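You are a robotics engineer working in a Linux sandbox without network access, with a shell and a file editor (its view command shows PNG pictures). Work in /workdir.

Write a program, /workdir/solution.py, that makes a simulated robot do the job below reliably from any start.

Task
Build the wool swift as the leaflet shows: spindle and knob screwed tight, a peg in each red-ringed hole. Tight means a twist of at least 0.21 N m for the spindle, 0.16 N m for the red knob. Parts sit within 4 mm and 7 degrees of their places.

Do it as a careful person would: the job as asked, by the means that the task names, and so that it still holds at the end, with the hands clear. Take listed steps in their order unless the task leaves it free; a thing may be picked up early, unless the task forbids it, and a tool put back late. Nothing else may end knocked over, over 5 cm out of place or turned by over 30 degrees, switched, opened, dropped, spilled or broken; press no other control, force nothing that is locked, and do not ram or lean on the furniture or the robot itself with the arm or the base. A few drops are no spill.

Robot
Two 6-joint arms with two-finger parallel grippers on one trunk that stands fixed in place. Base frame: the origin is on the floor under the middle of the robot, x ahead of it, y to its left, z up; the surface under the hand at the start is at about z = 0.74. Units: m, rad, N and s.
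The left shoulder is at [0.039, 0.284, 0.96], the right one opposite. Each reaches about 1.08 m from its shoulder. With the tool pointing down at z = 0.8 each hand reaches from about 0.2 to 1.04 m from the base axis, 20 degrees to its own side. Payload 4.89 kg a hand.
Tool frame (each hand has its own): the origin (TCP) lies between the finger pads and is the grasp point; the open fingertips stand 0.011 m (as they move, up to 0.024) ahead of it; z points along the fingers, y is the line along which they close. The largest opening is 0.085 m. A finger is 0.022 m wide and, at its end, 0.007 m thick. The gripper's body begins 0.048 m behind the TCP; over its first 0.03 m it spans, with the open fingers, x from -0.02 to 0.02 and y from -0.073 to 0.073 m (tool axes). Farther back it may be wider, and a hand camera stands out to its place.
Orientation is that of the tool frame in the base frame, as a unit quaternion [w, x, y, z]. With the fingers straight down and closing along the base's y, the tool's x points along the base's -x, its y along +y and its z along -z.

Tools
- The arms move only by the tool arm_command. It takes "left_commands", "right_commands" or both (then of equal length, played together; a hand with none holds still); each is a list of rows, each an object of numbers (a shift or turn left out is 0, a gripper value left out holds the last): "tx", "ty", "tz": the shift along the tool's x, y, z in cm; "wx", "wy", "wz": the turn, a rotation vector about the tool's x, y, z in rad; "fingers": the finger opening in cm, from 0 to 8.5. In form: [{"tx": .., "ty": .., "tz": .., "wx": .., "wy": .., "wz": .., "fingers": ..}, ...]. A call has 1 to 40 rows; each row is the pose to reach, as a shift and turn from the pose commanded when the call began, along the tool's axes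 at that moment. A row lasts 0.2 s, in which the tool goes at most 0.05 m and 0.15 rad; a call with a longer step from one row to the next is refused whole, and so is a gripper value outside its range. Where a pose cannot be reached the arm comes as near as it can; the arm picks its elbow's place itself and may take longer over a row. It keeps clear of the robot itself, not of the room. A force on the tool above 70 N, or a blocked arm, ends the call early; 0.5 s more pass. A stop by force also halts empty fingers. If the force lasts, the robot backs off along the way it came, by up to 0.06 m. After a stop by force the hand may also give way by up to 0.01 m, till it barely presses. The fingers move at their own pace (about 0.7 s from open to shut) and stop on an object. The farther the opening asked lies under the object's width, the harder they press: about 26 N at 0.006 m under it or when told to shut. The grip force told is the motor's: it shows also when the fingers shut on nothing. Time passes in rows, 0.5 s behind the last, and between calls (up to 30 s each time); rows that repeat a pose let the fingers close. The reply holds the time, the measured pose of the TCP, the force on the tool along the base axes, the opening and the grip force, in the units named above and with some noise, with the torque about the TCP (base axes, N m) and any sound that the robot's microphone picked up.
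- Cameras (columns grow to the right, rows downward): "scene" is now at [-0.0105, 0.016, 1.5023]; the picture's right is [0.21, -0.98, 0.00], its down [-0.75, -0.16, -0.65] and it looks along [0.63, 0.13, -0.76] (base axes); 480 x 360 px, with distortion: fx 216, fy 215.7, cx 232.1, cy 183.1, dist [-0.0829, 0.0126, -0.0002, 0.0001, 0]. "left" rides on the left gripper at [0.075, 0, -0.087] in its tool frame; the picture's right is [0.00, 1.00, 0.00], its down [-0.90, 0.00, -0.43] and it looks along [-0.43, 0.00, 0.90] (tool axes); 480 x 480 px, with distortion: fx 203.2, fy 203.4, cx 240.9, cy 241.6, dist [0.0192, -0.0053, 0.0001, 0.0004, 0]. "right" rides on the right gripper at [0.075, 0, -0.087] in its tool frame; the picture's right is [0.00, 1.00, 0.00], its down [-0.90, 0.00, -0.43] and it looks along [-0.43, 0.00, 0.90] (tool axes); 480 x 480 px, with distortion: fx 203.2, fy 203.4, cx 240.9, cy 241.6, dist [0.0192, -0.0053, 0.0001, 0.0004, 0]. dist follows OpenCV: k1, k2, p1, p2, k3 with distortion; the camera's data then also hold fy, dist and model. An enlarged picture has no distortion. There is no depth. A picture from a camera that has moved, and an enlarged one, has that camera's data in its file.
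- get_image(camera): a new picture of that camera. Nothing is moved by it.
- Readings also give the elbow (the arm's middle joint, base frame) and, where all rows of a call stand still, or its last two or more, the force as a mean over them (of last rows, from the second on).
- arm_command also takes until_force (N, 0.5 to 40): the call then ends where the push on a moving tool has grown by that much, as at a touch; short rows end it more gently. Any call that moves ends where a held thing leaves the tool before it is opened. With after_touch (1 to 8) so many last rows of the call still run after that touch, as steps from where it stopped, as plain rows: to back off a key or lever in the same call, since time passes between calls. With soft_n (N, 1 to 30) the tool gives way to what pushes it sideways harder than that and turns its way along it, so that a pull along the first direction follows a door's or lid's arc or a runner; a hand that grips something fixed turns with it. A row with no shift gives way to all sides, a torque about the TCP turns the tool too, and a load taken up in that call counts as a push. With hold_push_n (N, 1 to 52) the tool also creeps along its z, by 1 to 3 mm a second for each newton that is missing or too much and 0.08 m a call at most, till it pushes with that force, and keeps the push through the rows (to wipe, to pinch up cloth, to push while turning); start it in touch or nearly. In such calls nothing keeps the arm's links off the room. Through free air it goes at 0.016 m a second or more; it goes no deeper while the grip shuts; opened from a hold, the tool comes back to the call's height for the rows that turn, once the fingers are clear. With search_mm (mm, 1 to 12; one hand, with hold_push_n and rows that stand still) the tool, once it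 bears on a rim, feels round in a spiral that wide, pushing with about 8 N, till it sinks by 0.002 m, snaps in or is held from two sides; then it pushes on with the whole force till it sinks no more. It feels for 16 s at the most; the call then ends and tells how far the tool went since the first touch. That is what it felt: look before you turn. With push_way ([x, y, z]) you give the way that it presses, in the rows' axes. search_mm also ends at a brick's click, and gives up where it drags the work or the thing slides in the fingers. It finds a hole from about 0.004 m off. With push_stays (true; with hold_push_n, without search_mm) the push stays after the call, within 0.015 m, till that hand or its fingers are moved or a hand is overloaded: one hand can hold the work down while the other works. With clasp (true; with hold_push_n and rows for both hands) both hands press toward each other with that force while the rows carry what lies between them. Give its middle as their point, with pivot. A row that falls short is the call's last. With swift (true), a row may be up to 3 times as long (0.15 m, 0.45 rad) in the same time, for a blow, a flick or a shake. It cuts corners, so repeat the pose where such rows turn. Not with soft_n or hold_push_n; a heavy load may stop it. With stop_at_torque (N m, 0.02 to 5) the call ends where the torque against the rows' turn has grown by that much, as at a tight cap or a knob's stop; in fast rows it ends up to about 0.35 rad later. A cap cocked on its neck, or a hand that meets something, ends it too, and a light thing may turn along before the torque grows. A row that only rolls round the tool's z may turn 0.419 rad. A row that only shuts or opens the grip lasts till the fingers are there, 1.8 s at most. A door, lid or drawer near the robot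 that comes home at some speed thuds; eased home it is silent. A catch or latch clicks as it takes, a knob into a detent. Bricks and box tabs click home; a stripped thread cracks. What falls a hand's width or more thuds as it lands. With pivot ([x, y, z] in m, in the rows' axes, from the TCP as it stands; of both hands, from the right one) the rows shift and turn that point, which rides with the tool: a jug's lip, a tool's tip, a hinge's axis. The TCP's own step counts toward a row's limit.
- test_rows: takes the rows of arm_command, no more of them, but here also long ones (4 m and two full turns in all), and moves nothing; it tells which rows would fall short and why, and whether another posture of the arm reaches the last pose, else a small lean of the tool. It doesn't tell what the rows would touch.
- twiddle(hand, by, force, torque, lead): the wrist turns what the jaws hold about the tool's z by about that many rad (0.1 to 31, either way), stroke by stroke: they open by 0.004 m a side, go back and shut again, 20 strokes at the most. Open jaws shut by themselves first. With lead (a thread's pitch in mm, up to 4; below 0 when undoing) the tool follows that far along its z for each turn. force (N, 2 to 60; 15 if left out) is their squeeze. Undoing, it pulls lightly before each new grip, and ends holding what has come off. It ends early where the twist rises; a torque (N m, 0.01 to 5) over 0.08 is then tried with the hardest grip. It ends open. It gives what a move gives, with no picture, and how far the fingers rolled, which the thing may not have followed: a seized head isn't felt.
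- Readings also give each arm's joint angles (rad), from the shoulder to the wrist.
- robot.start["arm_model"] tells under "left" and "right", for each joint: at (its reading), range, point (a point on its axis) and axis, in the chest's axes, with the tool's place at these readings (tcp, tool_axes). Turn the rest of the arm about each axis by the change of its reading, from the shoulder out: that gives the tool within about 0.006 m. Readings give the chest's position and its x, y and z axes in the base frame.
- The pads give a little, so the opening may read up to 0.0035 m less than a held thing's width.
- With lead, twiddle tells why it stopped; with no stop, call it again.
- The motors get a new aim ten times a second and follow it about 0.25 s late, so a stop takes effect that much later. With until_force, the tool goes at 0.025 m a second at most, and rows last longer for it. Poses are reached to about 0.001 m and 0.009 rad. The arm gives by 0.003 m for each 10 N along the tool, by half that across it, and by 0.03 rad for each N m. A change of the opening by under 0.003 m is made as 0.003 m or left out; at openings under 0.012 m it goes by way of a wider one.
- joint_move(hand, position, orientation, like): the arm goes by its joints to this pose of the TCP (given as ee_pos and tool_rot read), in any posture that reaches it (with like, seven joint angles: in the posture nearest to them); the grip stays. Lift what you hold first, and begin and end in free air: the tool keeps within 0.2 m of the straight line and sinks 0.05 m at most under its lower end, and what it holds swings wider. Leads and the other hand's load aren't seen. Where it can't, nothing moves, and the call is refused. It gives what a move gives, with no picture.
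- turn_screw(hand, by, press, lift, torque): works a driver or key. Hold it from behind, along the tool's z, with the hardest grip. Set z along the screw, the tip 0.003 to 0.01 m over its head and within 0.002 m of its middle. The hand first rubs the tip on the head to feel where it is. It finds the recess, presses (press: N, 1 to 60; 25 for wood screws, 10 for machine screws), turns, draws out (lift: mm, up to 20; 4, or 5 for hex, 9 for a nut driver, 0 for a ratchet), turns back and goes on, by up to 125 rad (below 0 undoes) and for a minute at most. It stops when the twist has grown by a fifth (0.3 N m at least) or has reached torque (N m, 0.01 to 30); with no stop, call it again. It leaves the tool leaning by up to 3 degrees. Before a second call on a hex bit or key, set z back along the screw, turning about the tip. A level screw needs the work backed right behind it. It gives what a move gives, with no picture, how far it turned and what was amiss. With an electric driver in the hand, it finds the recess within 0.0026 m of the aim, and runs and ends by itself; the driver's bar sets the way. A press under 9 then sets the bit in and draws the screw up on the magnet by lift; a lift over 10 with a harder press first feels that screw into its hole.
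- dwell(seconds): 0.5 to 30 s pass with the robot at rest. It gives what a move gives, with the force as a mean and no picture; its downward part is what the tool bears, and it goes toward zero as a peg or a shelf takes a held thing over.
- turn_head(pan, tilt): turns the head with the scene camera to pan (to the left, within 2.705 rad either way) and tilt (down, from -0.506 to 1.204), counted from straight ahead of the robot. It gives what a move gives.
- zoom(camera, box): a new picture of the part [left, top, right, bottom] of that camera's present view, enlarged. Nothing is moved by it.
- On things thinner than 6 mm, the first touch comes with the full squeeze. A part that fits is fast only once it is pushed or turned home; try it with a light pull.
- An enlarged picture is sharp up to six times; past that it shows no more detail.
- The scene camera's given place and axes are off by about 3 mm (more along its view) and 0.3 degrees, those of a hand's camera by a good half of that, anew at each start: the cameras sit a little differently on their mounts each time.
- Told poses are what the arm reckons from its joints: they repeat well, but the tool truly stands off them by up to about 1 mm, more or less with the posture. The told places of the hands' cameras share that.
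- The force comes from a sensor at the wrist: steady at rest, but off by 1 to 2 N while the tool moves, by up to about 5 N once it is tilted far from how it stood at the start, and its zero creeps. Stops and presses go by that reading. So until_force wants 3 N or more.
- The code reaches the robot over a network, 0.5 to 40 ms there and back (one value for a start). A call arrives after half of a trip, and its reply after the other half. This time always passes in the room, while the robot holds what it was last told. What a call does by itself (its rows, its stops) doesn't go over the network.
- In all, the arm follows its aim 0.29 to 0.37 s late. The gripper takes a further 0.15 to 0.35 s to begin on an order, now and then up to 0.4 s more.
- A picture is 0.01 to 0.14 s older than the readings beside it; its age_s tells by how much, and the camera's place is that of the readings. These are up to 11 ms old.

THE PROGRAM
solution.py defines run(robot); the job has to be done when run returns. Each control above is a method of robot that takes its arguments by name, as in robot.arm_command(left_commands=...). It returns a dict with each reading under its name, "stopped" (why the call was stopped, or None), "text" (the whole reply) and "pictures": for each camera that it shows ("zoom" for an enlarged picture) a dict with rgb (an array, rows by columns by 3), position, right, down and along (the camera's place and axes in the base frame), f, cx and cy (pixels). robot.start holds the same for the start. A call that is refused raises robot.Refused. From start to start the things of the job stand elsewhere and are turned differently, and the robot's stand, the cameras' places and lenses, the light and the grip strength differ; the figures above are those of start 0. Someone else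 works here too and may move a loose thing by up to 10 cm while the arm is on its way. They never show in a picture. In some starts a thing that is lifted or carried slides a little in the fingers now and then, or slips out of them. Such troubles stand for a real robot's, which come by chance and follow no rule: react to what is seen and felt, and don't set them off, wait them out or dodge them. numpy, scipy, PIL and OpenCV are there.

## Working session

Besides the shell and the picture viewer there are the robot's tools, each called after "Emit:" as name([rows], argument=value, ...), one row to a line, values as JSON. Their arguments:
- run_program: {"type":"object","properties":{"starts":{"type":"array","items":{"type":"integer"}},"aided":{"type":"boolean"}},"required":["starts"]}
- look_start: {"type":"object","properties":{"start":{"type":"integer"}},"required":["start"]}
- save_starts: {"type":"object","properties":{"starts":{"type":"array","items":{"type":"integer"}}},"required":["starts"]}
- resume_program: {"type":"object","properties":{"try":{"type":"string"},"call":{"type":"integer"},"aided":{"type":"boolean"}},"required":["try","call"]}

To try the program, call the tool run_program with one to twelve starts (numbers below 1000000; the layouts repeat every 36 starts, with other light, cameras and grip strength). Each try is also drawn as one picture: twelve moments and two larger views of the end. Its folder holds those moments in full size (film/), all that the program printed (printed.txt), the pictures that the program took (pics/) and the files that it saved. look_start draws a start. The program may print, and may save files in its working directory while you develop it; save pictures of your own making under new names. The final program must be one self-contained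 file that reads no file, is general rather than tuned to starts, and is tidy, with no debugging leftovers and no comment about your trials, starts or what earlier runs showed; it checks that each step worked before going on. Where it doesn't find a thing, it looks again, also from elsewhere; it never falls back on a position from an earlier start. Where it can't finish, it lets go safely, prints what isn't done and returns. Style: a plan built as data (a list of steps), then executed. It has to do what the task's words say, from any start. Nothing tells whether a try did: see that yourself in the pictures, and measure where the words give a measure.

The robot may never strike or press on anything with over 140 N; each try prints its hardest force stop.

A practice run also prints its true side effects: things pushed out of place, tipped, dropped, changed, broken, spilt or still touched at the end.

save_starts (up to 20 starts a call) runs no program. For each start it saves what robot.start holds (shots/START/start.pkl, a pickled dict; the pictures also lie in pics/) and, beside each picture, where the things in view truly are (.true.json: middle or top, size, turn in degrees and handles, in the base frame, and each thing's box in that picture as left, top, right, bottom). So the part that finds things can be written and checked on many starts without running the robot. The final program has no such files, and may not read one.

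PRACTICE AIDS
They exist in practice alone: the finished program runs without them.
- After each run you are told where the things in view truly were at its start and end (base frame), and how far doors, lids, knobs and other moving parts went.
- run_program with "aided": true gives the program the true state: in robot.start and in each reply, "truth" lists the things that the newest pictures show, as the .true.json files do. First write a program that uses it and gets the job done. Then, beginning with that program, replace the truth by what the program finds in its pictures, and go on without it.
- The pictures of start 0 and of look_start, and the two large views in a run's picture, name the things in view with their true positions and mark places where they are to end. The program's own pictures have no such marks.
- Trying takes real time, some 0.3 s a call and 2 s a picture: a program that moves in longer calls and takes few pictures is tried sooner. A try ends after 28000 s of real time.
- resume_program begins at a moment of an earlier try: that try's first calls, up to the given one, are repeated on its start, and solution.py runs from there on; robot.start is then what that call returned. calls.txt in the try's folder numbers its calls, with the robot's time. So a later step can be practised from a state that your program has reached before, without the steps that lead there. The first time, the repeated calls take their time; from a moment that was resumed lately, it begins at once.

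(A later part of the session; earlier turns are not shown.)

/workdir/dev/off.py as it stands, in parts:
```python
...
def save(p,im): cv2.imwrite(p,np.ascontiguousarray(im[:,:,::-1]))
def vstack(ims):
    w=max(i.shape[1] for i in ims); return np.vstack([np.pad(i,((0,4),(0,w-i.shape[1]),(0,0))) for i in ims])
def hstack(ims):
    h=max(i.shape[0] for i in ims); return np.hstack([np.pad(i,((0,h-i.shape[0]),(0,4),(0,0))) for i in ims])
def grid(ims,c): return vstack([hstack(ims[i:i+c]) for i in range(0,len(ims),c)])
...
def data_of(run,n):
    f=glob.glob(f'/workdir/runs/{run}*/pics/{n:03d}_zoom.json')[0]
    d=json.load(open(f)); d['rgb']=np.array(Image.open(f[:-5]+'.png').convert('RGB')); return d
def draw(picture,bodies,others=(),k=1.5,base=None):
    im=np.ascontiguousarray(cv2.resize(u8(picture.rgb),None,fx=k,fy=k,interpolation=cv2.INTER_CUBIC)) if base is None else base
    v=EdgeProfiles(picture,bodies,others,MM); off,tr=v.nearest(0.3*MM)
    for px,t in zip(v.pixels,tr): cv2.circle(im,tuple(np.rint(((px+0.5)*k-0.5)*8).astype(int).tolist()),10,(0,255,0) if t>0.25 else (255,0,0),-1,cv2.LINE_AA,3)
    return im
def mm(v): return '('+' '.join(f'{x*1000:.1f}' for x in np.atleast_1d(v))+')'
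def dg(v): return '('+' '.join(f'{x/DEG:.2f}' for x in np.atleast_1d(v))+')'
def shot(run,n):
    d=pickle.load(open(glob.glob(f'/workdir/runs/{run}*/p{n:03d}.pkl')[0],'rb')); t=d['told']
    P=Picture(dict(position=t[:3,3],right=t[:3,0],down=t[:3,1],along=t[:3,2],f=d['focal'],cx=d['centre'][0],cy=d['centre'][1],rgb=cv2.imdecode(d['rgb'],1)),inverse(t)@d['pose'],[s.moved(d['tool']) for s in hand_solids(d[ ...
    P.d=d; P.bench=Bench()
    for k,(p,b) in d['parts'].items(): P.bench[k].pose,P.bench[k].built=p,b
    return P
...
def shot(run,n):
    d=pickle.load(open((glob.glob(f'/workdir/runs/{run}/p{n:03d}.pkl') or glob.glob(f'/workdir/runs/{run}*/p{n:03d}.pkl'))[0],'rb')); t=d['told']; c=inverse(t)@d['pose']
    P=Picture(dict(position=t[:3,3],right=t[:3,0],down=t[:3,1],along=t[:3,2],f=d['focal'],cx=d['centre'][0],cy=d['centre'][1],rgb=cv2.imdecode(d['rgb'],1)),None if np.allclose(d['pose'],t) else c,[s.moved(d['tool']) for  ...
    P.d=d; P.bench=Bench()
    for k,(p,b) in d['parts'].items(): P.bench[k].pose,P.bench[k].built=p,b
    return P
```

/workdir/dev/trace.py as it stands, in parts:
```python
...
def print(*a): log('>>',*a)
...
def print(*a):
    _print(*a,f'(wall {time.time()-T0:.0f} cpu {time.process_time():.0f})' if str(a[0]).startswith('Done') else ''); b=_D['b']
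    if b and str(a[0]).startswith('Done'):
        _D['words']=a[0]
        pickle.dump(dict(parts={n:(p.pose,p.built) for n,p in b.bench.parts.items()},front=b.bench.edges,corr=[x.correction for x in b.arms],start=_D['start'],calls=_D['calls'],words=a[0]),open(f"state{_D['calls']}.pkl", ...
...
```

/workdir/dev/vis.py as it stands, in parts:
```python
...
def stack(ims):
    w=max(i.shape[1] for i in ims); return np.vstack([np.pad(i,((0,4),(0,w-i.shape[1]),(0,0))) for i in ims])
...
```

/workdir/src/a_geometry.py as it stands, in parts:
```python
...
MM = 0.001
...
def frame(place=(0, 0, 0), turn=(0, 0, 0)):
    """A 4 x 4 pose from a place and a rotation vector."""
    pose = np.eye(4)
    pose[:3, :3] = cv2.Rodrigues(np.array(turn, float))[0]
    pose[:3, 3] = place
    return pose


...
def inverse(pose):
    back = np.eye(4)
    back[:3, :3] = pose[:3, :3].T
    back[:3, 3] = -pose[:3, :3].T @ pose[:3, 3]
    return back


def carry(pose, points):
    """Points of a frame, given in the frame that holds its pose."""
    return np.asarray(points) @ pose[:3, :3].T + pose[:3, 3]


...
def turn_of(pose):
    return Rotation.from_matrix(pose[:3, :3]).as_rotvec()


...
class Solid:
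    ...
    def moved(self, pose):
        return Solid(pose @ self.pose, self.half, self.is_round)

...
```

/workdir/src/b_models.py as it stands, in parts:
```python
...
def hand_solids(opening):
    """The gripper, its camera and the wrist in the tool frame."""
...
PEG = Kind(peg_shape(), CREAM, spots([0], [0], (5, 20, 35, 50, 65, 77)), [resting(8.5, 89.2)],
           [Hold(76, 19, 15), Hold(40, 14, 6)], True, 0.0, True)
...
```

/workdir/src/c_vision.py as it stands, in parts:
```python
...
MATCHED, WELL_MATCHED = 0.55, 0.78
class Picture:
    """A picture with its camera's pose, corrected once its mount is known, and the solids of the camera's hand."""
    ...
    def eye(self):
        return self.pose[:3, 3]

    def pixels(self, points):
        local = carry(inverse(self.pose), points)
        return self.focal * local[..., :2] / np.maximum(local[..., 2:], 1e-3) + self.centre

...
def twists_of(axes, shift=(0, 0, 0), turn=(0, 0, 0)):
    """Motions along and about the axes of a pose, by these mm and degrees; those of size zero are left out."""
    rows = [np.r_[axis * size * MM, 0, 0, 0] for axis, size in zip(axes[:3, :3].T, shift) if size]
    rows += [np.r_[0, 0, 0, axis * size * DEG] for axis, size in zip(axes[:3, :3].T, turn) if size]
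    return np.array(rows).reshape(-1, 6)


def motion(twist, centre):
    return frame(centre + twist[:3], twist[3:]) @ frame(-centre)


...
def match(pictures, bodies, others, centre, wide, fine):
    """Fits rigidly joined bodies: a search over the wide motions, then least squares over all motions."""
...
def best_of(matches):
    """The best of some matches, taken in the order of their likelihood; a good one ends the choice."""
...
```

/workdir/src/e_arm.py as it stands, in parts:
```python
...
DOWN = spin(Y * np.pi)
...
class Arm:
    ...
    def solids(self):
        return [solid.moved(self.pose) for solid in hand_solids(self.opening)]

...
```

View /tmp/m23.png

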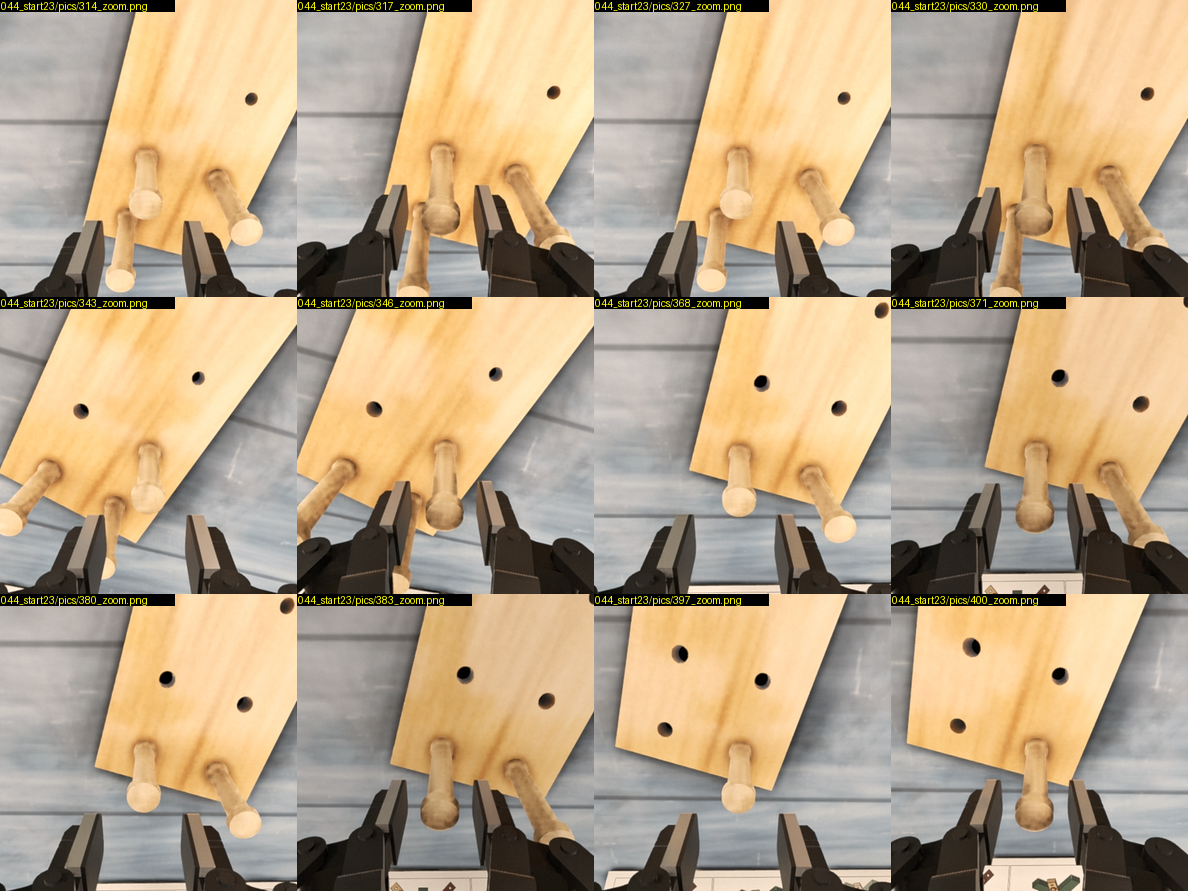

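```bash
cd /workdir && cat > dev/t_lean.py <<'E'
exec(open('/workdir/dev/off.py').read())
def mount_of(run):
    d=json.load(open(glob.glob(f'/workdir/runs/{run}/pics/000_left.json')[0]))
    M=np.eye(4); M[:3,3]=(0.075,0,-0.087); M[:3,:3]=np.array([[0,1,0],[-0.9,0,-0.43],[-0.43,0,0.9]]).T
    u,_,v=np.linalg.svd(M[:3,:3]); M[:3,:3]=u@v
    a=json.load(open(f'/workdir/runs/{run}/pics/000_left.json'))
    T=frame(a['position']); T[:3,:3]=np.stack([a['right'],a['down'],a['along']],-1)
    M[:3,:3]=DOWN[:3,:3].T@T[:3,:3]
    return M
def pic(run,n,opening):
    d=data_of(run,n); P=Picture(d,np.eye(4),[]); tool=P.told@inverse(mount_of(run))
    P.hand=[s.moved(tool) for s in hand_solids(opening)]
    return P,tool
if __name__=='__main__':
  ims=[]
  for n in (369,386,424,462,464,503):
    P,tool=pic('044_start22',n,0.0175)
    load=frame(carry(tool,Z*9*MM)-Z*76*MM)
    pads=carry(tool,Z*15*MM)
    print(n,'tool z',tool[:3,2])
    for shift,turn in (((2,2,0),(0,1.5,0)),((8,3,8),(0,12,0)),((2,2,0),(12,12,0)),((4,2,4),(12,12,0))):
        t=time.time()
        f=match([P],[(PEG.shape,load)],[],pads,twists_of(tool,shift,turn),twists_of(tool,(0,0,0.3),(0.3,0,0.3)))
        rel=inverse(tool)@f.motion@tool
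        print('  ',shift,turn,f'sup {f.support:.2f} turn',dg(turn_of(rel)),'tip',mm(carry(inverse(tool)@f.motion@load,-Z*15*MM)),'head',mm(carry(inverse(tool)@f.motion@load,Z*76*MM)),f'{time.time()-t:.2f}s')
        if turn==(12,12,0) and shift==(4,2,4): ims.append(draw(P,[(PEG.shape,f.motion@load)],k=0.8))
  save('/tmp/lean.png',grid(ims,3))
E
python3 dev/t_lean.py
```

```text
369 tool z [-0.0093 -0.0014 -0.9999]
   (2, 2, 0) (0, 1.5, 0) sup 0.76 turn (0.53 -0.14 0.01) tip (0.1 -2.2 100.1) head (1.2 -1.0 9.1) 0.03s
   (8, 3, 8) (0, 12, 0) sup 0.92 turn (0.39 -1.34 0.00) tip (0.8 -2.1 97.6) head (3.7 -1.2 6.6) 0.06s
   (2, 2, 0) (12, 12, 0) sup 0.76 turn (0.71 -0.14 0.00) tip (0.1 -2.3 100.1) head (1.1 -0.9 9.1) 0.04s
   (4, 2, 4) (12, 12, 0) sup 0.82 turn (0.76 0.11 -0.01) tip (-0.2 -2.4 100.9) head (0.5 -0.9 10.0) 0.04s
386 tool z [-0.0016 -0.0017 -1.0001]
   (2, 2, 0) (0, 1.5, 0) sup 0.53 turn (-0.15 1.31 0.00) tip (4.2 1.2 100.0) head (2.4 1.0 9.0) 0.02s
   (8, 3, 8) (0, 12, 0) sup 0.71 turn (-0.28 -2.34 -0.01) tip (4.4 1.5 110.3) head (8.3 1.0 19.3) 0.06s
   (2, 2, 0) (12, 12, 0) sup 0.67 turn (-3.88 9.38 -0.05) tip (13.4 4.6 98.7) head (-1.2 -1.5 9.1) 0.04s
   (4, 2, 4) (12, 12, 0) sup 0.57 turn (-3.86 9.60 0.07) tip (13.3 4.6 99.4) head (-1.6 -1.5 9.8) 0.04s
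424 tool z [ 0.0098  0.0078 -1.    ]
   (2, 2, 0) (0, 1.5, 0) sup 0.59 turn (-0.11 -1.04 -0.00) tip (1.9 1.9 100.0) head (2.4 1.7 9.0) 0.02s
   (8, 3, 8) (0, 12, 0) sup 0.66 turn (0.05 1.40 -0.00) tip (8.0 1.5 93.3) head (4.6 1.4 2.4) 0.05s
   (2, 2, 0) (12, 12, 0) sup 0.66 turn (-4.23 4.09 -0.00) tip (5.3 5.3 99.4) head (-2.3 -1.5 9.0) 0.04s
   (4, 2, 4) (12, 12, 0) sup 0.56 turn (-4.62 3.15 -0.05) tip (6.3 5.4 96.2) head (0.2 -2.1 5.7) 0.04s
462 tool z [ 0.0204  0.0204 -0.9997]
   (2, 2, 0) (0, 1.5, 0) sup 0.42 turn (-0.06 1.14 0.00) tip (3.4 1.9 99.9) head (-1.0 1.9 9.0) 0.02s
   (8, 3, 8) (0, 12, 0) sup 0.73 turn (-0.23 -3.37 0.00) tip (4.3 2.2 108.6) head (7.0 1.9 17.6) 0.05s
   (2, 2, 0) (12, 12, 0) sup 0.64 turn (-5.16 1.37 0.00) tip (5.8 5.6 99.6) head (1.0 -2.5 9.1) 0.04s
   (4, 2, 4) (12, 12, 0) sup 0.58 turn (-4.45 4.35 0.00) tip (8.1 4.8 96.7) head (-1.4 -2.1 6.5) 0.04s
464 tool z [-0.0575 -0.0664 -0.9962]
   (2, 2, 0) (0, 1.5, 0) sup 0.20 turn (-0.19 1.90 -0.01) tip (-2.8 1.8 99.9) head (2.2 0.7 9.0) 0.02s
   (8, 3, 8) (0, 12, 0) sup 0.62 turn (-0.64 10.14 0.00) tip (10.6 2.3 91.4) head (2.5 0.4 0.7) 0.04s
   (2, 2, 0) (12, 12, 0) sup 0.74 turn (-2.71 11.98 -0.29) tip (7.9 4.3 99.3) head (-3.2 -0.8 9.1) 0.04s
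   (4, 2, 4) (12, 12, 0) sup 0.56 turn (-4.38 7.53 -0.04) tip (4.7 5.7 103.5) head (0.7 -2.1 12.9) 0.04s
503 tool z [ 0.0351  0.0114 -0.9993]
   (2, 2, 0) (0, 1.5, 0) sup 0.84 turn (-0.14 0.96 -0.00) tip (1.6 2.6 100.0) head (2.9 0.6 9.0) 0.02s
   (8, 3, 8) (0, 12, 0) sup 0.56 turn (-0.09 4.93 0.00) tip (2.8 2.2 98.6) head (-2.3 0.2 7.8) 0.04s
   (2, 2, 0) (12, 12, 0) sup 0.60 turn (-3.78 3.36 0.02) tip (3.7 5.5 99.7) head (1.2 -2.3 9.1) 0.04s
   (4, 2, 4) (12, 12, 0) sup 0.69 turn (-1.92 5.81 0.14) tip (5.5 3.8 96.1) head (-0.9 -1.0 5.4) 0.04s
```

View /tmp/lean.png

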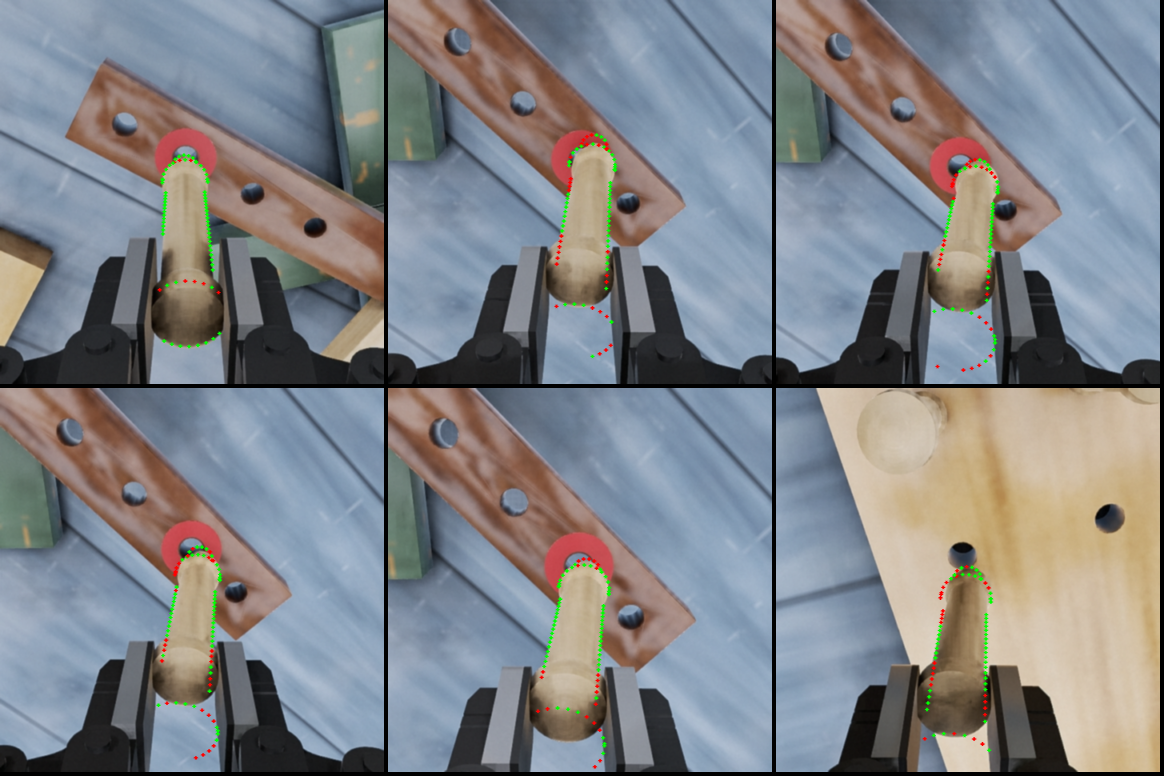

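```bash
cd /workdir && cat > dev/t_lean2.py <<'E'
src=open('/workdir/dev/t_lean.py').read().split("if __name__")[0]; exec(src)
ims=[]
for n in (369,386,424,462,464,503):
    P,tool=pic('044_start22',n,0.0175)
    load=frame(carry(tool,Z*9*MM)-Z*76*MM)
    load[:3,:3]=tool[:3,:3]@DOWN[:3,:3].T; load[:3,3]=carry(tool,Z*85*MM)
    pads=carry(tool,Z*15*MM)
    print(n,'tool z',tool[:3,2])
    for shift,turn,fine in (((8,3,8),(0,12,0),((0,0,0.3),(0.3,0,0.3))),((8,0,12),(6,12,0),((0,1,0),(0,0,0.3))),((8,2,12),(6,12,0),((0,0,0.3),(0.3,0,0.3))),((8,1,12),(6,12,0),((0,0,0.3),(0.3,0,0.3)))):
        t=time.time()
        f=match([P],[(PEG.shape,load)],[],pads,twists_of(tool,shift,turn),twists_of(tool,*fine))
        rel=inverse(tool)@f.motion@tool
        print('  ',shift,turn,f'sup {f.support:.2f} turn',dg(turn_of(rel)),'tip',mm(carry(inverse(tool)@f.motion@load,-Z*15*MM)),'head',mm(carry(inverse(tool)@f.motion@load,Z*76*MM)),f'{time.time()-t:.2f}s')
        if shift==(8,0,12): ims.append(draw(P,[(PEG.shape,f.motion@load)],k=0.8))
save('/tmp/lean.png',grid(ims,3))
E
python3 dev/t_lean2.py
```

```text
369 tool z [-0.0093 -0.0014 -0.9999]
   (8, 3, 8) (0, 12, 0) sup 0.72 turn (0.76 0.38 -0.01) tip (-0.4 -2.2 102.3) head (-1.0 -1.0 11.4) 0.07s
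   (8, 0, 12) (6, 12, 0) sup 0.82 turn (1.05 -0.15 -0.02) tip (-0.3 -2.4 101.5) head (-0.0 -0.8 10.5) 0.13s
   (8, 2, 12) (6, 12, 0) sup 0.84 turn (0.69 -2.25 -0.03) tip (1.1 -2.3 96.5) head (4.6 -1.2 5.6) 0.05s
   (8, 1, 12) (6, 12, 0) sup 0.76 turn (0.99 -0.32 0.01) tip (-0.2 -2.4 101.1) head (0.3 -0.8 10.1) 0.04s
386 tool z [-0.0016 -0.0017 -1.0001]
   (8, 3, 8) (0, 12, 0) sup 0.62 turn (-0.15 12.38 0.02) tip (19.9 1.0 97.0) head (0.4 0.7 8.1) 0.04s
   (8, 0, 12) (6, 12, 0) sup 0.86 turn (-3.66 -1.79 0.07) tip (6.1 5.3 109.0) head (8.9 -0.6 18.2) 0.08s
   (8, 2, 12) (6, 12, 0) sup 0.88 turn (-3.58 -1.86 0.10) tip (6.1 5.3 108.9) head (9.0 -0.4 18.2) 0.05s
   (8, 1, 12) (6, 12, 0) sup 0.88 turn (-4.18 1.32 0.02) tip (4.5 5.7 116.8) head (2.4 -0.9 26.0) 0.05s
424 tool z [ 0.0098  0.0078 -1.    ]
   (8, 3, 8) (0, 12, 0) sup 0.59 turn (-0.05 4.98 0.00) tip (7.4 1.6 97.9) head (-0.5 1.5 7.2) 0.05s
   (8, 0, 12) (6, 12, 0) sup 0.92 turn (-4.40 -5.37 0.04) tip (-0.5 6.3 109.4) head (8.0 -0.7 19.1) 0.08s
   (8, 2, 12) (6, 12, 0) sup 1.00 turn (-4.91 -2.14 0.04) tip (-1.0 6.9 116.5) head (2.4 -0.9 25.9) 0.04s
   (8, 1, 12) (6, 12, 0) sup 1.00 turn (-4.91 -2.12 0.00) tip (-1.0 6.9 116.5) head (2.4 -0.9 25.9) 0.04s
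462 tool z [ 0.0204  0.0204 -0.9997]
   (8, 3, 8) (0, 12, 0) sup 0.78 turn (-0.39 -1.84 -0.01) tip (4.0 2.4 109.2) head (6.9 1.8 18.2) 0.04s
   (8, 0, 12) (6, 12, 0) sup 0.94 turn (-3.89 -3.62 0.05) tip (1.7 5.5 108.4) head (7.5 -0.6 17.8) 0.08s
   (8, 2, 12) (6, 12, 0) sup 0.95 turn (-4.29 -0.99 0.10) tip (0.0 5.9 115.4) head (1.6 -0.9 24.7) 0.04s
   (8, 1, 12) (6, 12, 0) sup 0.95 turn (-4.27 -0.88 0.11) tip (0.1 5.8 115.5) head (1.5 -0.9 24.8) 0.04s
464 tool z [-0.0575 -0.0664 -0.9962]
   (8, 3, 8) (0, 12, 0) sup 0.59 turn (-0.12 7.25 0.01) tip (8.5 2.3 99.0) head (-3.0 2.2 8.7) 0.04s
   (8, 0, 12) (6, 12, 0) sup 0.72 turn (-2.58 6.15 0.04) tip (10.1 3.5 94.5) head (0.4 -0.6 4.1) 0.07s
   (8, 2, 12) (6, 12, 0) sup 0.67 turn (-4.29 5.69 0.11) tip (8.2 4.8 96.4) head (-0.8 -2.0 6.1) 0.05s
   (8, 1, 12) (6, 12, 0) sup 0.69 turn (-3.62 7.98 0.01) tip (7.7 4.7 101.6) head (-4.9 -1.0 11.6) 0.04s
503 tool z [ 0.0351  0.0114 -0.9993]
   (8, 3, 8) (0, 12, 0) sup 0.68 turn (-0.29 2.40 0.01) tip (4.1 1.5 94.0) head (0.3 1.1 3.1) 0.04s
   (8, 0, 12) (6, 12, 0) sup 0.67 turn (-2.99 4.37 0.01) tip (4.6 3.8 97.7) head (-2.3 -0.9 7.1) 0.07s
   (8, 2, 12) (6, 12, 0) sup 0.69 turn (-3.26 4.82 0.06) tip (5.2 4.0 97.5) head (-2.4 -1.2 7.0) 0.05s
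   (8, 1, 12) (6, 12, 0) sup 0.48 turn (-2.45 2.72 -0.02) tip (3.8 3.3 96.2) head (-0.5 -0.6 5.3) 0.04s
```

View /tmp/lean.png

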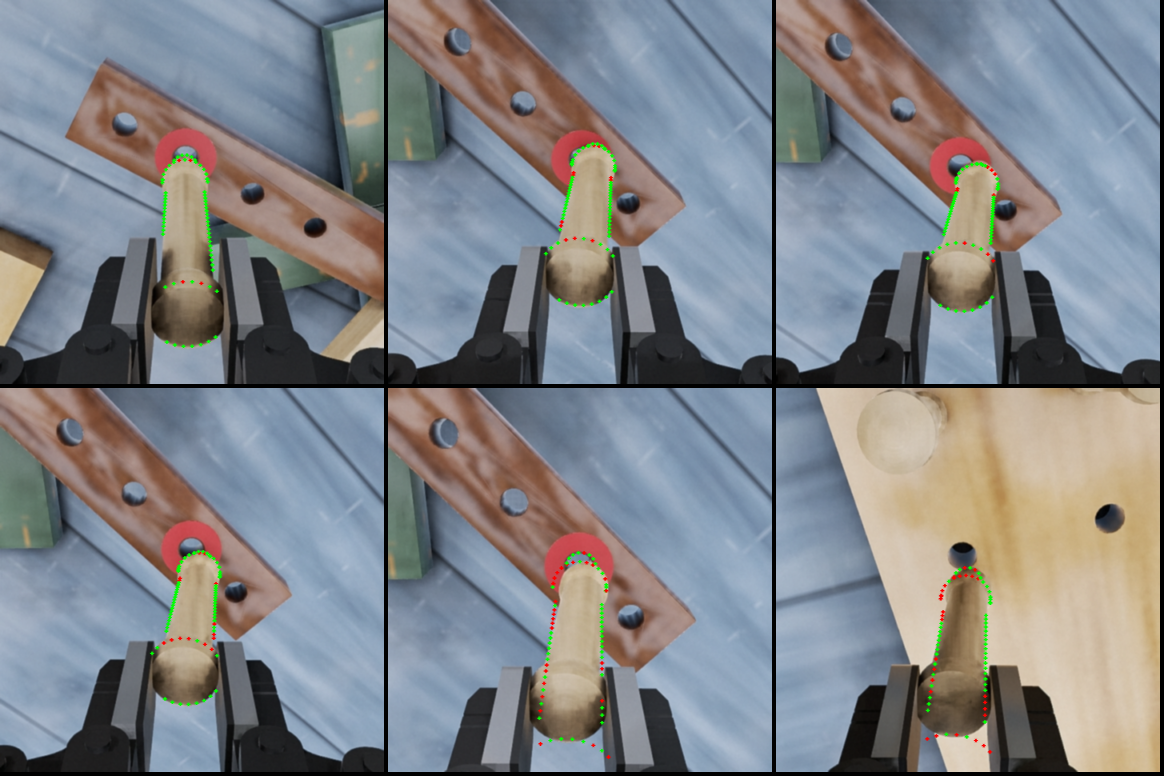

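```bash
cd /workdir && cat dev/trace.py; ls runs | tr '\n' ' '; ls dev
```

```text
# ---- development tracing
import pickle,traceback,time
np.set_printoptions(precision=4,suppress=True,linewidth=200)
LOG=open('log.txt','w'); T0=time.time(); _D={'n':0,'link':None,'calls':0,'b':None}
def log(*a):
    l=_D['link']; LOG.write(f"[{_D['calls']} {l.state['time_s'] if l else 0:.0f}s] "+' '.join(map(str,a))+'\n'); LOG.flush()
def print(*a): log('>>',*a)
def mm(v): return '('+' '.join(f'{x*1000:.1f}' for x in np.atleast_1d(v))+')'
def dg(v): return '('+' '.join(f'{x/DEG:.1f}' for x in np.atleast_1d(v))+')'
TN={'spacer':'wooden spacer','collar':'brass collar','knob':'red knob'}
def terr(part,pose=None):
    pose=part.pose if pose is None else pose
    T=[t for t in _D['link'].state.get('truth') or [] if t['name']==TN.get(part.name,part.name.split(' ')[0] if part.kind is PEG else part.name)]
    if not T or pose is None: return ''
    c=carry(pose,Z*(0.025 if part.kind is SPINDLE else 0.0345 if part.kind is PEG else 0))
    t=min(T,key=lambda t:np.linalg.norm(c-t['centre']))
    return 'err'+mm(c-t['centre'])+(f" yaw{wrapped(bearing(pose[:3,0])-t['yaw']*DEG,np.pi)/DEG:.1f}" if not part.kind.is_round else '')+(f" tilt{t['tilt']}" if t['tilt'] else '')
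def wrap(cls,name):
    def deco(f):
        g=getattr(cls,name); setattr(cls,name,lambda *a,**k:f(g,*a,**k))
    return deco
@wrap(Link,'call')
def _(g,s,control,**k):
    _D['link']=s; r=g(s,control,**k); _D['calls']+=1
    if r.get('stopped') and 'changed by as much' not in r['stopped']: log('  STOP',control,r['stopped'][:150])
    for line in r['text'].split('\n'):
        if line.strip() and 'of its own' not in line and not line.startswith(('time_s','left_','right_','chest','head pan','stopped','fingers rolled','strokes','right joints','left joints')) and line[:25] not in _D.setdefault('said',[])[-1:]: _D['said'].append(line[:25] if control in('zoom','dwell') else ''); log('  TEXT',line[:150])
    if control=='twiddle': log('  twiddle',round(k['by'],1),r['text'].split('head pan')[1][22:].replace('\n',' | ')[:200],'z',r['right_ee_pos'][2])
    return r
@wrap(Arm,'zoom')
def _(g,s,box):
    p=g(s,box); _D['n']+=1; p.n=_D['n']
    pickle.dump(dict(n=len([f for f in _D.setdefault('z',[])]),told=p.told,pose=p.pose,focal=p.focal,centre=p.centre,rgb=cv2.imencode('.png',s.link.state['pictures']['zoom']['rgb'])[1],tool=s.pose,opening=s.opening,side=s.side,grasp=s.grasp,held=s.held and s.held.name,parts={n:(q.pose,q.built) for n,q in _D['b'].bench.parts.items()},truth=s.link.state.get('truth')),open(f'p{p.n:03d}.pkl','wb')); return p
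_match=match; LAST=[]
def match(pictures,bodies,others,centre,wide,fine):
    f=_match(pictures,bodies,others,centre,wide,fine); f.dims=wide; LAST.append((f,bodies,others,centre)); return f
def overlay(picture,tag):
    if not hasattr(picture,'ov'):
        picture.ov=np.ascontiguousarray(cv2.resize((np.clip(picture.rgb,0,1)*255).astype(np.uint8),None,fx=1.5,fy=1.5,interpolation=cv2.INTER_CUBIC)[:,:,::-1]); picture.fn=f"ov{picture.n:03d}.jpg"; picture.ty=0
    f,bodies,others,centre=max(LAST,key=lambda e:e[0].support)
    v=EdgeProfiles(picture,[(s,f.motion@p) for s,p in bodies],others,MM)
    if len(v.points):
        off,tr=v.nearest(0.3*MM)
        for px,t in zip(v.pixels,tr): cv2.circle(picture.ov,tuple(np.rint(((px+0.5)*1.5-0.5)*8).astype(int).tolist()),10,(0,255,0) if t>0.25 else (0,0,255),-1,cv2.LINE_AA,3)
    picture.ty+=18; cv2.putText(picture.ov,f'{tag} {f.support:.2f}',(4,picture.ty+10),0,0.55,(255,0,255),2); cv2.imwrite(picture.fn,picture.ov,[1,85]); return picture.fn[:-4]
@wrap(Mover,'track')
def _(g,s,picture,parts,centre,*a,**k):
    LAST.clear(); r=g(s,picture,parts,centre,*a,**k); f=best_of(e[0] for e in LAST)
    log('  track',overlay(picture,parts[0].name),parts[0].name,'OK' if r else 'NO',f'{f.support:.2f}/{f.strokes}',mm(carry(f.motion,centre)-centre),dg(turn_of(f.motion)[2]),terr(parts[0]),'' if r else f'colour {colour_share([picture],parts[0].kind,f.motion@parts[0].pose,s.bench.solids(*parts)):.2f}'); return r
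@wrap(Mover,'check_grasp')
def _(g,s,arm,picture):
    LAST.clear(); before=arm.grasp
    try: g(s,arm,picture)
    finally: log('  grasp',overlay(picture,'held'),arm.held.name,*[f'{e[0].support:.2f}/{e[0].strokes}' for e in LAST],mm((arm.grasp-before)[:3,3]),dg(turn_of(arm.grasp@inverse(before))),terr(arm.held,arm.load))
@wrap(Arm,'feel')
def _(g,s,*w,**k):
    r=g(s,*w,**k); log('  feel',s.side[0],k.get('force',4),'hit' if r else 'free',mm((s.pose-w[-1])[:3,3]),'F',np.round(s.reading('contact_force')).astype(int)); return r
@wrap(Arm,'settle')
def _(g,s,goal):
    c=_D['calls']; g(s,goal); e=inverse(goal)@s.pose
    if _D['calls']-c>1: log('  settle',_D['calls']-c,mm(e[:3,3]),dg(turn_of(e)))
@wrap(Arm,'shut_on')
def _(g,s,*a):
    try: g(s,*a)
    finally: log('  shut',s.side[0],mm(s.opening),s.reading('grasp_force'))
def yaws(): return ' '.join(f"{t['name']}:{t['yaw']:.0f}/{t['centre'][2]}" for t in _D['link'].state.get('truth') or [] if t['name'] in('spindle','red knob','lower foot','dark arm'))
FELT=[]
@wrap(Arm,'moment')
def _(g,s,c):
    r=g(s,c); FELT.append(r-s.rest_moment); return r
@wrap(Handler,'tighten')
def _(g,s,*a):
    FELT.clear(); y=yaws(); r=g(s,*a); log('  tighten',r,f'zero {s.right.rest_moment:.2f}',' '.join(f'{x*100:.0f}' for x in FELT),'|',y,'->',yaws()); return r
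@wrap(Bench,'shift')
def _(g,s,part,moved):
    d=carry(moved,part.pose[:3,3])-part.pose[:3,3]
    if np.linalg.norm(d)>0.012: log('  MOVED',part.name,mm(d),dg(turn_of(moved)[2]))
    g(s,part,moved)
@wrap(Planner,'plan')
def _(g,s,part,*a):
    m=g(s,part,*a)
    if m is None: log('  plan NONE',part.name,np.round(part.pose[:3,3],3)); return m
    log('  plan',part.name,f"{m.arm.side[0]} w{m.width*1000:.0f}/{m.opening*1000:.0f} lean{angle_between(m.tool[:3,2],-Z)/DEG:.0f} yaw{bearing(-m.tool[:3,0])/DEG:.0f}",np.round(part.pose[:3,3],3),'' if m.is_last else f'VIA {np.round(m.goal[:2,3],2)}'); return m
@wrap(Planner,'rolling')
def _(g,s,part):
    r=g(s,part); log('  roll',part.name,r[0].side,mm(r[2]),terr(part)); return r
@wrap(Bench,'spot')
def _(g,s,pictures,part,lifts=(0,),near=None):
    t=time.process_time(); r=g(s,pictures,part,lifts,near)
    if len(lifts)>1: log('  spot',part.name,f'p{pictures[0].n}-{pictures[-1].n} {time.process_time()-t:.0f}s',*[f'{np.round(p[:3,3],3)} {terr(part,p)};' for p in r[:2]],'' if r else [(t['centre'],t['tilt']) for t in _D['link'].state.get('truth') or [] if t['name'].split()[-1] in part.name])
    return r
@wrap(Mover,'sees')
def _(g,s,arm,part,*a):
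    r=g(s,arm,part,*a)
    if LAST and len(getattr(LAST[-1][0],'dims',[]))>4: log('  loose',part.name,r,f'{LAST[-1][0].support:.2f}',f'tilt {angle_between(part.pose[:3,2],Z)/DEG:.0f}',terr(part))
    return r
_mc=mount_correction
def mount_correction(*a):
    c=_mc(*a); log('  mount',mm(c[:3,3]),np.round(turn_of(c)/DEG,2)); return c
@wrap(Handler,'__init__')
def _(g,s,robot):
    R=min(RESUMES,key=lambda e:abs(e[0]-robot.start['time_s']))[1] if globals().get('RESUMES') else None
    if R:
        now=dict(robot.start); first=R['start']
        class Old: start=first
        g(s,Old); s.link.robot=robot; s.link.state.update(now); [x.lose_aim() for x in s.arms]; _D['calls']=R['calls']; s.bench.edges=R['front'] if isinstance(R['front'],tuple) else (R['front'],-0.45,0.8); _D['start']=first
        for n,(p,built) in R['parts'].items(): s.bench[n].pose,s.bench[n].built=p,built
        for n,p in R.get('lost',{}).items(): s.bench[n].lose(p)
        _D['words']=R['words']
        for x,c in zip(s.arms,R['corr']): x.correction=c
        PLAN[:]=[p for i,p in enumerate(PLAN) if (not s.bench[p.arguments[0]].built if p.in_any_order else i>[f'Done: {p.words}.' for p in PLAN].index(R['words']))]
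    else:
        g(s,robot); st={k:v for k,v in robot.start.items() if k!='truth'}
        st['pictures']={k:{**{kk:vv for kk,vv in v.items() if kk!='truth'},'rgb':np.zeros_like(v['rgb'])} for k,v in st['pictures'].items() if k!='scene'}; _D['start']=st
    _D['b']=s
    if globals().get('UNTIL'): del PLAN[[UNTIL in p.words for p in PLAN].index(True)+1:]
_print=print
def print(*a):
    _print(*a,f'(wall {time.time()-T0:.0f} cpu {time.process_time():.0f})' if str(a[0]).startswith('Done') else ''); b=_D['b']
    if b and str(a[0]).startswith('Done'):
        _D['words']=a[0]
        pickle.dump(dict(parts={n:(p.pose,p.built) for n,p in b.bench.parts.items()},front=b.bench.edges,corr=[x.correction for x in b.arms],start=_D['start'],calls=_D['calls'],words=a[0]),open(f"state{_D['calls']}.pkl",'wb'))
_run=run
def run(robot):
    try: _run(robot)
    except Exception:
        log('CRASH','\n'.join(l for l in traceback.format_exc().split('\n') if 'lambda' not in l and '^^' not in l and 'File' not in l)[-700:])
    import builtins; LL=open('log.txt').read().strip().split('\n'); builtins.print(sum('>> Trouble' in l for l in LL),'troubles;',LL[-1][:160])
001_start0 003_start0 004_start0 005_start0 006_start4 007_start1 007_start10 007_start12 007_start14 007_start16 007_start17 007_start2 007_start3 007_start4 007_start5 007_start6 007_start8 008_start4 009_start4 010_start4 011_start4 012_start4 013_start4 014_start4 015_start4 016_start4 017_start4 018_start4 019_start1 020_start1 021_start1 022_start1 023_start1 024_start1 025_start1 026_start1 027_start1 028_start1 029_start1 030_start0 030_start2 030_start3 031_start4 031_start5 031_start6 031_start7 032_start10 032_start11 032_start12 032_start13 032_start8 032_start9 033_start14 033_start15 033_start16 033_start17 033_start18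 033_start19 034_start15 034_start18 035_start15 035_start18 035_start37 035_start38 036_start15 036_start18 037_start37 037_start38 038_start11 039_start11 040_start11 041_start37 042_start37 043_start43 043_start46 044_start20 044_start21 044_start22 044_start23 a.png
b.png
c.png
dbg.py
drop.py
e1.py
e10.py
e2.py
e3.py
e4.py
e5.py
e6.py
e7.py
e8.py
e9.py
ed.py
fake.py
lay.py
lay2.py
lg.sh
lint.py
ls.sh
m1.py
m10.py
m11.py
m12.py
m13.py
m14.py
m15.py
m2.py
m3.py
m4.py
m5.py
m6.py
m7.py
m8.py
m9.py
mk.sh
mont.py
n1.py
n10.py
n2.py
n3.py
n4.py
n5.py
n6.py
n7.py
n8.py
n9.py
o1.py
o2.py
o3.py
o4.py
o5.py
off.py
p1.py
p2.py
p3.py
p4.py
pecks.py
resume.sh
start4.py
strip.py
sub.py
t_lean.py
t_lean2.py
trace.py
vis.py
x.sh
xlib.py
```

```bash
cd /workdir && cat > dev/t_lean3.py <<'E'
src=open('/workdir/dev/t_lean.py').read().split("if __name__")[0]; exec(src)
import collections
def searches(tool):
    return [twists_of(tool,(2,2,0),(0,1.5,0)),twists_of(tool,(8,3,8),(0,12,0)),np.vstack([twists_of(np.eye(4),(0,0,18)),twists_of(tool,(3,1,0),(6,12,0))])]
for n in (386,424,462,464,503):
    P,tool=pic('044_start22',n,0.0175)
    load=np.eye(4); load[:3,:3]=tool[:3,:3]@DOWN[:3,:3].T; load[:3,3]=carry(tool,Z*85*MM)
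    fs=[match([P],[(PEG.shape,load)],[],carry(tool,Z*15*MM),w,twists_of(tool,(0,0,0.3),(0.3,0,0.3))) for w in searches(tool)]
    f=best_of(fs); rel=inverse(tool)@f.motion@tool
    print(n,[round(x.support,2) for x in fs],dg(turn_of(rel)),'tip',mm(carry(inverse(tool)@f.motion@load,-Z*15*MM)),'head',mm(carry(inverse(tool)@f.motion@load,Z*76*MM)))
cnt=collections.Counter()
for f in sorted(glob.glob('/workdir/runs/0[34][0-9]_start*/p[0-9]*.pkl')):
    d=pickle.load(open(f,'rb'))
    if not d.get('held') or d.get('grasp') is None: continue
    run=f.split('/')[-2]; n=int(f[-7:-4]); P=shot(run,n); part=P.bench[d['held']]; tool=d['tool']; load=tool@d['grasp']
    others=P.bench.solids(part); fs=[]
    for w in searches(tool):
        fs.append(match([P],[(part.kind.shape,load)],others,carry(tool,Z*15*MM),w,twists_of(tool,(0,0,0.3),(0.3,0,0.3))))
        if best_of(fs).support>WELL_MATCHED: break
    key=d['held'].split()[0] if 'peg' in d['held'] else d['held']; cnt[key,len(fs)]+=1
    if len(fs)==3:
        b=best_of(fs); rel=inverse(tool)@b.motion@tool; pads=Z*15*MM
        print(run,n,d['held'],[round(x.support,2) for x in fs],'NEW' if b is fs[2] else '',mm(carry(rel,pads)-pads),dg(turn_of(rel)))
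print(sorted(cnt.items()))
E
python3 dev/t_lean3.py
```

```text
386 [0.42, 0.62, 0.92] (-4.18 1.33 -0.12) tip (4.6 5.7 116.7) head (2.5 -0.9 26.0)
424 [0.6, 0.59, 1.0] (-4.90 -2.14 -0.22) tip (-1.0 6.9 116.5) head (2.4 -0.9 25.9)
462 [0.58, 0.78, 0.95] (-4.28 -1.04 0.12) tip (0.1 5.8 115.2) head (1.7 -0.9 24.4)
464 [0.69, 0.59, 0.71] (-0.10 0.36 0.00) tip (3.0 1.6 100.0) head (2.4 1.4 9.0)
503 [0.6, 0.68, 0.67] (-0.09 1.96 0.00) tip (1.1 1.2 100.0) head (-2.1 1.1 9.0)
030_start0 73 peg 2 [0.7, 0.76, 0.75]  (-0.1 -0.4 -0.1) (-0.42 0.05 -0.00)
030_start3 46 bearing ring [0.76, 0.76, 0.71]  (-0.1 0.0 -0.2) (0.02 -0.78 0.00)
031_start4 77 peg 4 [0.78, 0.84, 0.78]  (-0.4 -0.3 0.1) (-0.57 0.70 0.00)
031_start5 28 spindle [0.76, 0.76, 0.68]  (1.6 0.8 0.0) (-0.04 -0.85 0.06)
031_start6 11 lower foot [0.54, 0.64, 0.62]  (0.1 -0.4 -2.5) (-0.04 -1.63 0.10)
031_start6 85 peg 2 [0.7, 0.7, 0.69]  (-0.4 0.6 0.1) (0.45 0.48 0.00)
031_start7 96 peg 3 [0.76, 0.76, 0.76]  (-0.8 0.0 0.0) (0.44 0.17 0.00)
032_start10 67 peg 1 [0.75, 0.78, 0.93] NEW (5.6 0.0 -5.3) (-0.88 -2.52 -0.04)
032_start11 72 peg 3 [0.76, 0.76, 0.76]  (-0.5 -0.4 -0.1) (-0.73 0.33 -0.00)
032_start12 11 lower foot [0.73, 0.74, 0.85] NEW (-1.4 -0.9 -2.3) (1.63 -1.27 0.09)
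032_start12 72 peg 3 [0.75, 0.81, 0.8]  (-0.9 0.7 -0.0) (0.42 0.49 -0.00)
032_start12 76 peg 4 [0.7, 0.73, 0.48]  (0.2 0.4 0.1) (1.08 0.10 0.00)
032_start8 80 peg 3 [0.78, 0.85, 0.81]  (-0.2 -0.4 0.1) (0.11 0.42 -0.00)
032_start8 84 peg 4 [0.72, 0.73, 0.68]  (0.2 -0.2 -0.0) (-0.18 0.02 -0.00)
033_start14 11 lower foot [0.73, 0.6, 0.56]  (-0.1 -1.6 -0.0) (-0.13 0.81 0.38)
033_start14 72 peg 3 [0.76, 0.52, 0.77]  (0.3 0.4 -0.1) (0.19 0.14 0.00)
033_start14 76 peg 4 [0.68, 0.74, 0.92] NEW (-2.1 0.7 2.6) (2.20 3.43 0.02)
033_start15 18 lower foot [0.23, 0.25, 0.33] NEW (-4.3 0.2 38.5) (-6.98 -21.50 -0.39)
033_start15 19 lower foot [0.52, 0.53, 0.36]  (2.5 -2.7 0.1) (-0.00 -2.14 0.10)
033_start15 20 lower foot [0.28, 0.25, 0.37] NEW (4.4 -2.0 30.9) (-0.63 -21.10 -1.12)
033_start15 21 lower foot [0.07, 0.5, 0.81] NEW (-3.1 -0.2 11.0) (10.44 15.02 -0.09)
033_start15 22 lower foot [0.7, 0.69, 0.51]  (2.3 -1.8 -0.0) (0.02 1.20 0.05)
033_start15 23 lower foot [0.3, 0.36, 0.63] NEW (2.0 0.2 34.8) (10.06 -7.09 -0.53)
033_start15 26 lower foot [0.29, 0.22, 0.3]  (3.1 -1.2 -0.1) (-0.04 -1.06 0.15)
033_start15 27 lower foot [0.51, 0.43, 0.48]  (1.9 -2.6 0.0) (0.00 -1.73 0.07)
033_start15 28 lower foot [0.25, 0.34, 0.23]  (9.3 -2.5 7.3) (0.01 -15.13 -0.00)
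033_start15 29 lower foot [0.21, 0.6, 0.78] NEW (-4.0 0.4 -7.8) (12.02 -2.42 -0.34)
033_start15 30 lower foot [0.74, 0.81, 0.62]  (1.4 -0.8 0.0) (0.01 0.93 0.06)
033_start15 31 lower foot [0.29, 0.24, 0.31]  (1.7 0.5 0.0) (0.00 -0.11 0.11)
033_start15 32 lower foot [0.32, 0.31, 0.34]  (-2.8 0.9 -0.0) (0.01 -2.58 0.10)
033_start15 33 lower foot [0.29, 0.54, 0.36]  (9.9 -4.2 -6.9) (0.00 -13.01 -0.00)
033_start15 34 lower foot [0.34, 0.32, 0.49] NEW (0.4 2.3 32.1) (7.14 -23.53 0.72)
033_start15 35 lower foot [0.58, 0.47, 0.76] NEW (-1.0 -1.7 1.8) (1.82 16.23 -0.60)
033_start15 40 lower foot [0.26, 0.44, 0.62] NEW (1.8 -1.2 34.9) (9.92 -6.48 0.18)
033_start15 43 lower foot [0.26, 0.32, 0.25]  (0.2 0.6 -0.1) (-0.02 0.03 -0.01)
033_start15 44 lower foot [0.55, 0.55, 0.25]  (-0.8 1.4 -0.0) (0.00 0.29 0.03)
033_start15 45 lower foot [0.24, 0.33, 0.3]  (9.7 1.0 4.1) (-0.00 -10.18 -0.01)
033_start15 46 lower foot [0.45, 0.57, 0.57]  (3.1 1.3 2.3) (0.03 0.48 -0.02)
033_start15 47 lower foot [0.64, 0.67, 0.78] NEW (5.6 -0.2 1.1) (7.30 5.05 -0.08)
033_start15 48 lower foot [0.33, 0.38, 0.55] NEW (6.8 0.4 40.5) (0.35 -5.98 -0.65)
033_start15 49 lower foot [0.19, 0.42, 0.33]  (9.9 0.0 -3.8) (0.01 -19.05 -0.01)
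033_start15 50 lower foot [0.12, 0.52, 0.43]  (10.9 -4.3 1.2) (0.02 -11.91 -0.01)
033_start15 51 lower foot [0.33, 0.38, 0.43] NEW (0.5 1.6 34.1) (8.36 -19.88 0.59)
033_start15 57 lower foot [0.26, 0.35, 0.67] NEW (2.0 -0.9 35.9) (-8.91 -5.62 0.26)
033_start15 65 lower foot [0.53, 0.63, 0.34]  (-8.4 1.1 1.9) (0.02 3.44 0.02)
033_start15 66 lower foot [0.13, 0.32, 0.24]  (-10.4 -0.3 -6.9) (0.01 -2.31 -0.00)
033_start15 67 lower foot [0.6, 0.29, 0.1]  (0.2 -0.9 -0.0) (-0.02 -2.03 0.05)
033_start15 69 lower foot [0.24, 0.39, 0.56] NEW (2.0 1.2 34.3) (-6.04 -8.03 -0.51)
033_start16 91 peg 1 [0.71, 0.77, 0.84] NEW (7.7 -0.3 -6.1) (0.64 -2.22 0.03)
033_start16 95 peg 2 [0.68, 0.69, 0.7]  (-0.6 -0.5 0.0) (-0.65 0.91 0.00)
033_start16 103 peg 4 [0.75, 0.81, 0.88] NEW (-1.9 -0.8 2.5) (-1.12 2.08 -0.00)
033_start17 17 lower foot [0.69, 0.59, 0.59]  (-0.1 -0.2 0.3) (-0.04 -1.52 -0.03)
033_start17 102 peg 3 [0.56, 0.68, 0.76] NEW (4.4 0.1 -4.3) (0.31 -2.34 -0.06)
033_start17 106 peg 4 [0.76, 0.81, 0.24]  (-0.9 0.7 0.0) (0.70 0.16 -0.00)
033_start19 64 peg 1 [0.76, 0.78, 0.78]  (-0.4 0.1 -0.0) (0.10 0.01 0.00)
034_start18 61 spindle [0.75, 0.69, 0.75]  (0.6 0.5 -0.0) (-0.11 -0.36 0.15)
036_start18 57 spindle [0.77, 0.84, 0.83]  (2.4 0.4 -0.0) (-0.08 -2.32 0.06)
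036_start18 165 knob [0.77, 0.77, 0.97] NEW (5.5 0.1 -6.1) (0.12 -18.92 -1.21)
036_start18 173 knob [0.49, 0.66, 0.79] NEW (7.2 1.0 -7.7) (1.22 -17.83 -1.28)
036_start18 176 knob [0.42, 0.73, 0.84] NEW (9.0 -0.4 -11.0) (0.77 1.97 -0.06)
036_start18 191 knob [0.68, 0.68, 0.87] NEW (-1.8 -0.3 1.6) (-0.45 -3.28 0.06)
037_start37 228 peg 4 [0.72, 0.69, 0.89] NEW (-0.5 -0.5 -6.9) (-2.16 -8.35 -0.33)
037_start37 253 peg 4 [0.51, 0.44, 0.87] NEW (14.6 -1.1 11.3) (1.31 -12.86 -0.15)
037_start37 254 peg 4 [0.5, 0.51, 0.65] NEW (10.9 0.1 12.4) (1.17 -13.15 0.20)
037_start37 255 peg 4 [0.55, 0.45, 0.73] NEW (11.0 -0.7 12.1) (0.84 -12.49 -0.09)
037_start37 268 peg 4 [0.53, 0.67, 0.61]  (1.7 -0.8 1.2) (0.01 -9.46 -0.01)
037_start38 11 lower foot [0.72, 0.63, 0.7]  (1.8 1.5 0.0) (-0.13 -1.73 -0.19)
038_start11 56 peg 4 [0.68, 0.68, 0.63]  (-1.2 -0.0 0.0) (-0.00 0.13 0.07)
039_start11 29 peg 2 [0.68, 0.68, 0.76]  (-0.2 -0.7 0.1) (0.03 -1.15 -0.00)
040_start11 30 peg 2 [0.76, 0.82, 1.0] NEW (-0.2 -1.3 -1.6) (1.33 1.36 0.19)
041_start37 13 peg 1 [0.71, 0.64, 0.66]  (-1.2 -0.8 -0.0) (-0.00 -0.30 -0.27)
043_start43 71 peg 2 [0.71, 0.77, 0.63]  (-0.9 -0.6 0.2) (-0.10 0.32 0.00)
043_start46 67 peg 1 [0.69, 0.69, 0.78] NEW (1.4 -1.0 -1.5) (-1.75 -0.57 -0.00)
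043_start46 79 peg 4 [0.77, 0.79, 0.76]  (-0.5 -0.7 0.1) (-0.55 0.26 -0.00)
[(('bearing ring', 1), 22), (('bearing ring', 3), 1), (('collar', 1), 22), (('dark arm', 1), 29), (('knob', 1), 40), (('knob', 2), 3), (('knob', 3), 4), (('lower foot', 1), 22), (('lower foot', 2), 7), (('lower foot', 3), 36), (('pale arm', 1), 23), (('peg', 1), 55), (('peg', 2), 16), (('peg', 3), 30), (('spacer', 1), 24), (('spindle', 1), 40), (('spindle', 2), 3), (('spindle', 3), 3), (('upper foot', 1), 25)]
```

```bash
cd /workdir && cat > dev/t_peg.py <<'E'
exec(open('/workdir/dev/off.py').read())
ims=[]
for run,n in (('032_start10',67),('033_start14',76),('033_start16',91),('043_start46',67),('032_start12',76),('031_start6',85)):
    P=shot(run,n); d=P.d; part=P.bench[d['held']]; tool=d['tool']; load=tool@d['grasp']; others=P.bench.solids(part)
    f=match([P],[(PEG.shape,load)],others,carry(tool,Z*15*MM),twists_of(tool,(2,2,0),(0,1.5,0)),twists_of(tool,(0,0,0.3),(0.3,0,0.3)))
    im=draw(P,[(PEG.shape,f.motion@load)],others,k=2)
    c=P.pixels(carry(load,np.array([[0,0,-0.015],[0,0,0.085]])))*2
    x=int(c[:,0].mean()); y0=max(int(c[:,1].min())-40,0)
    ims.append(im[y0:y0+560,max(x-110,0):x+110])
save('/tmp/peg.png',hstack(ims))
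E
python3 dev/t_peg.py
```

```text
(no output)
```

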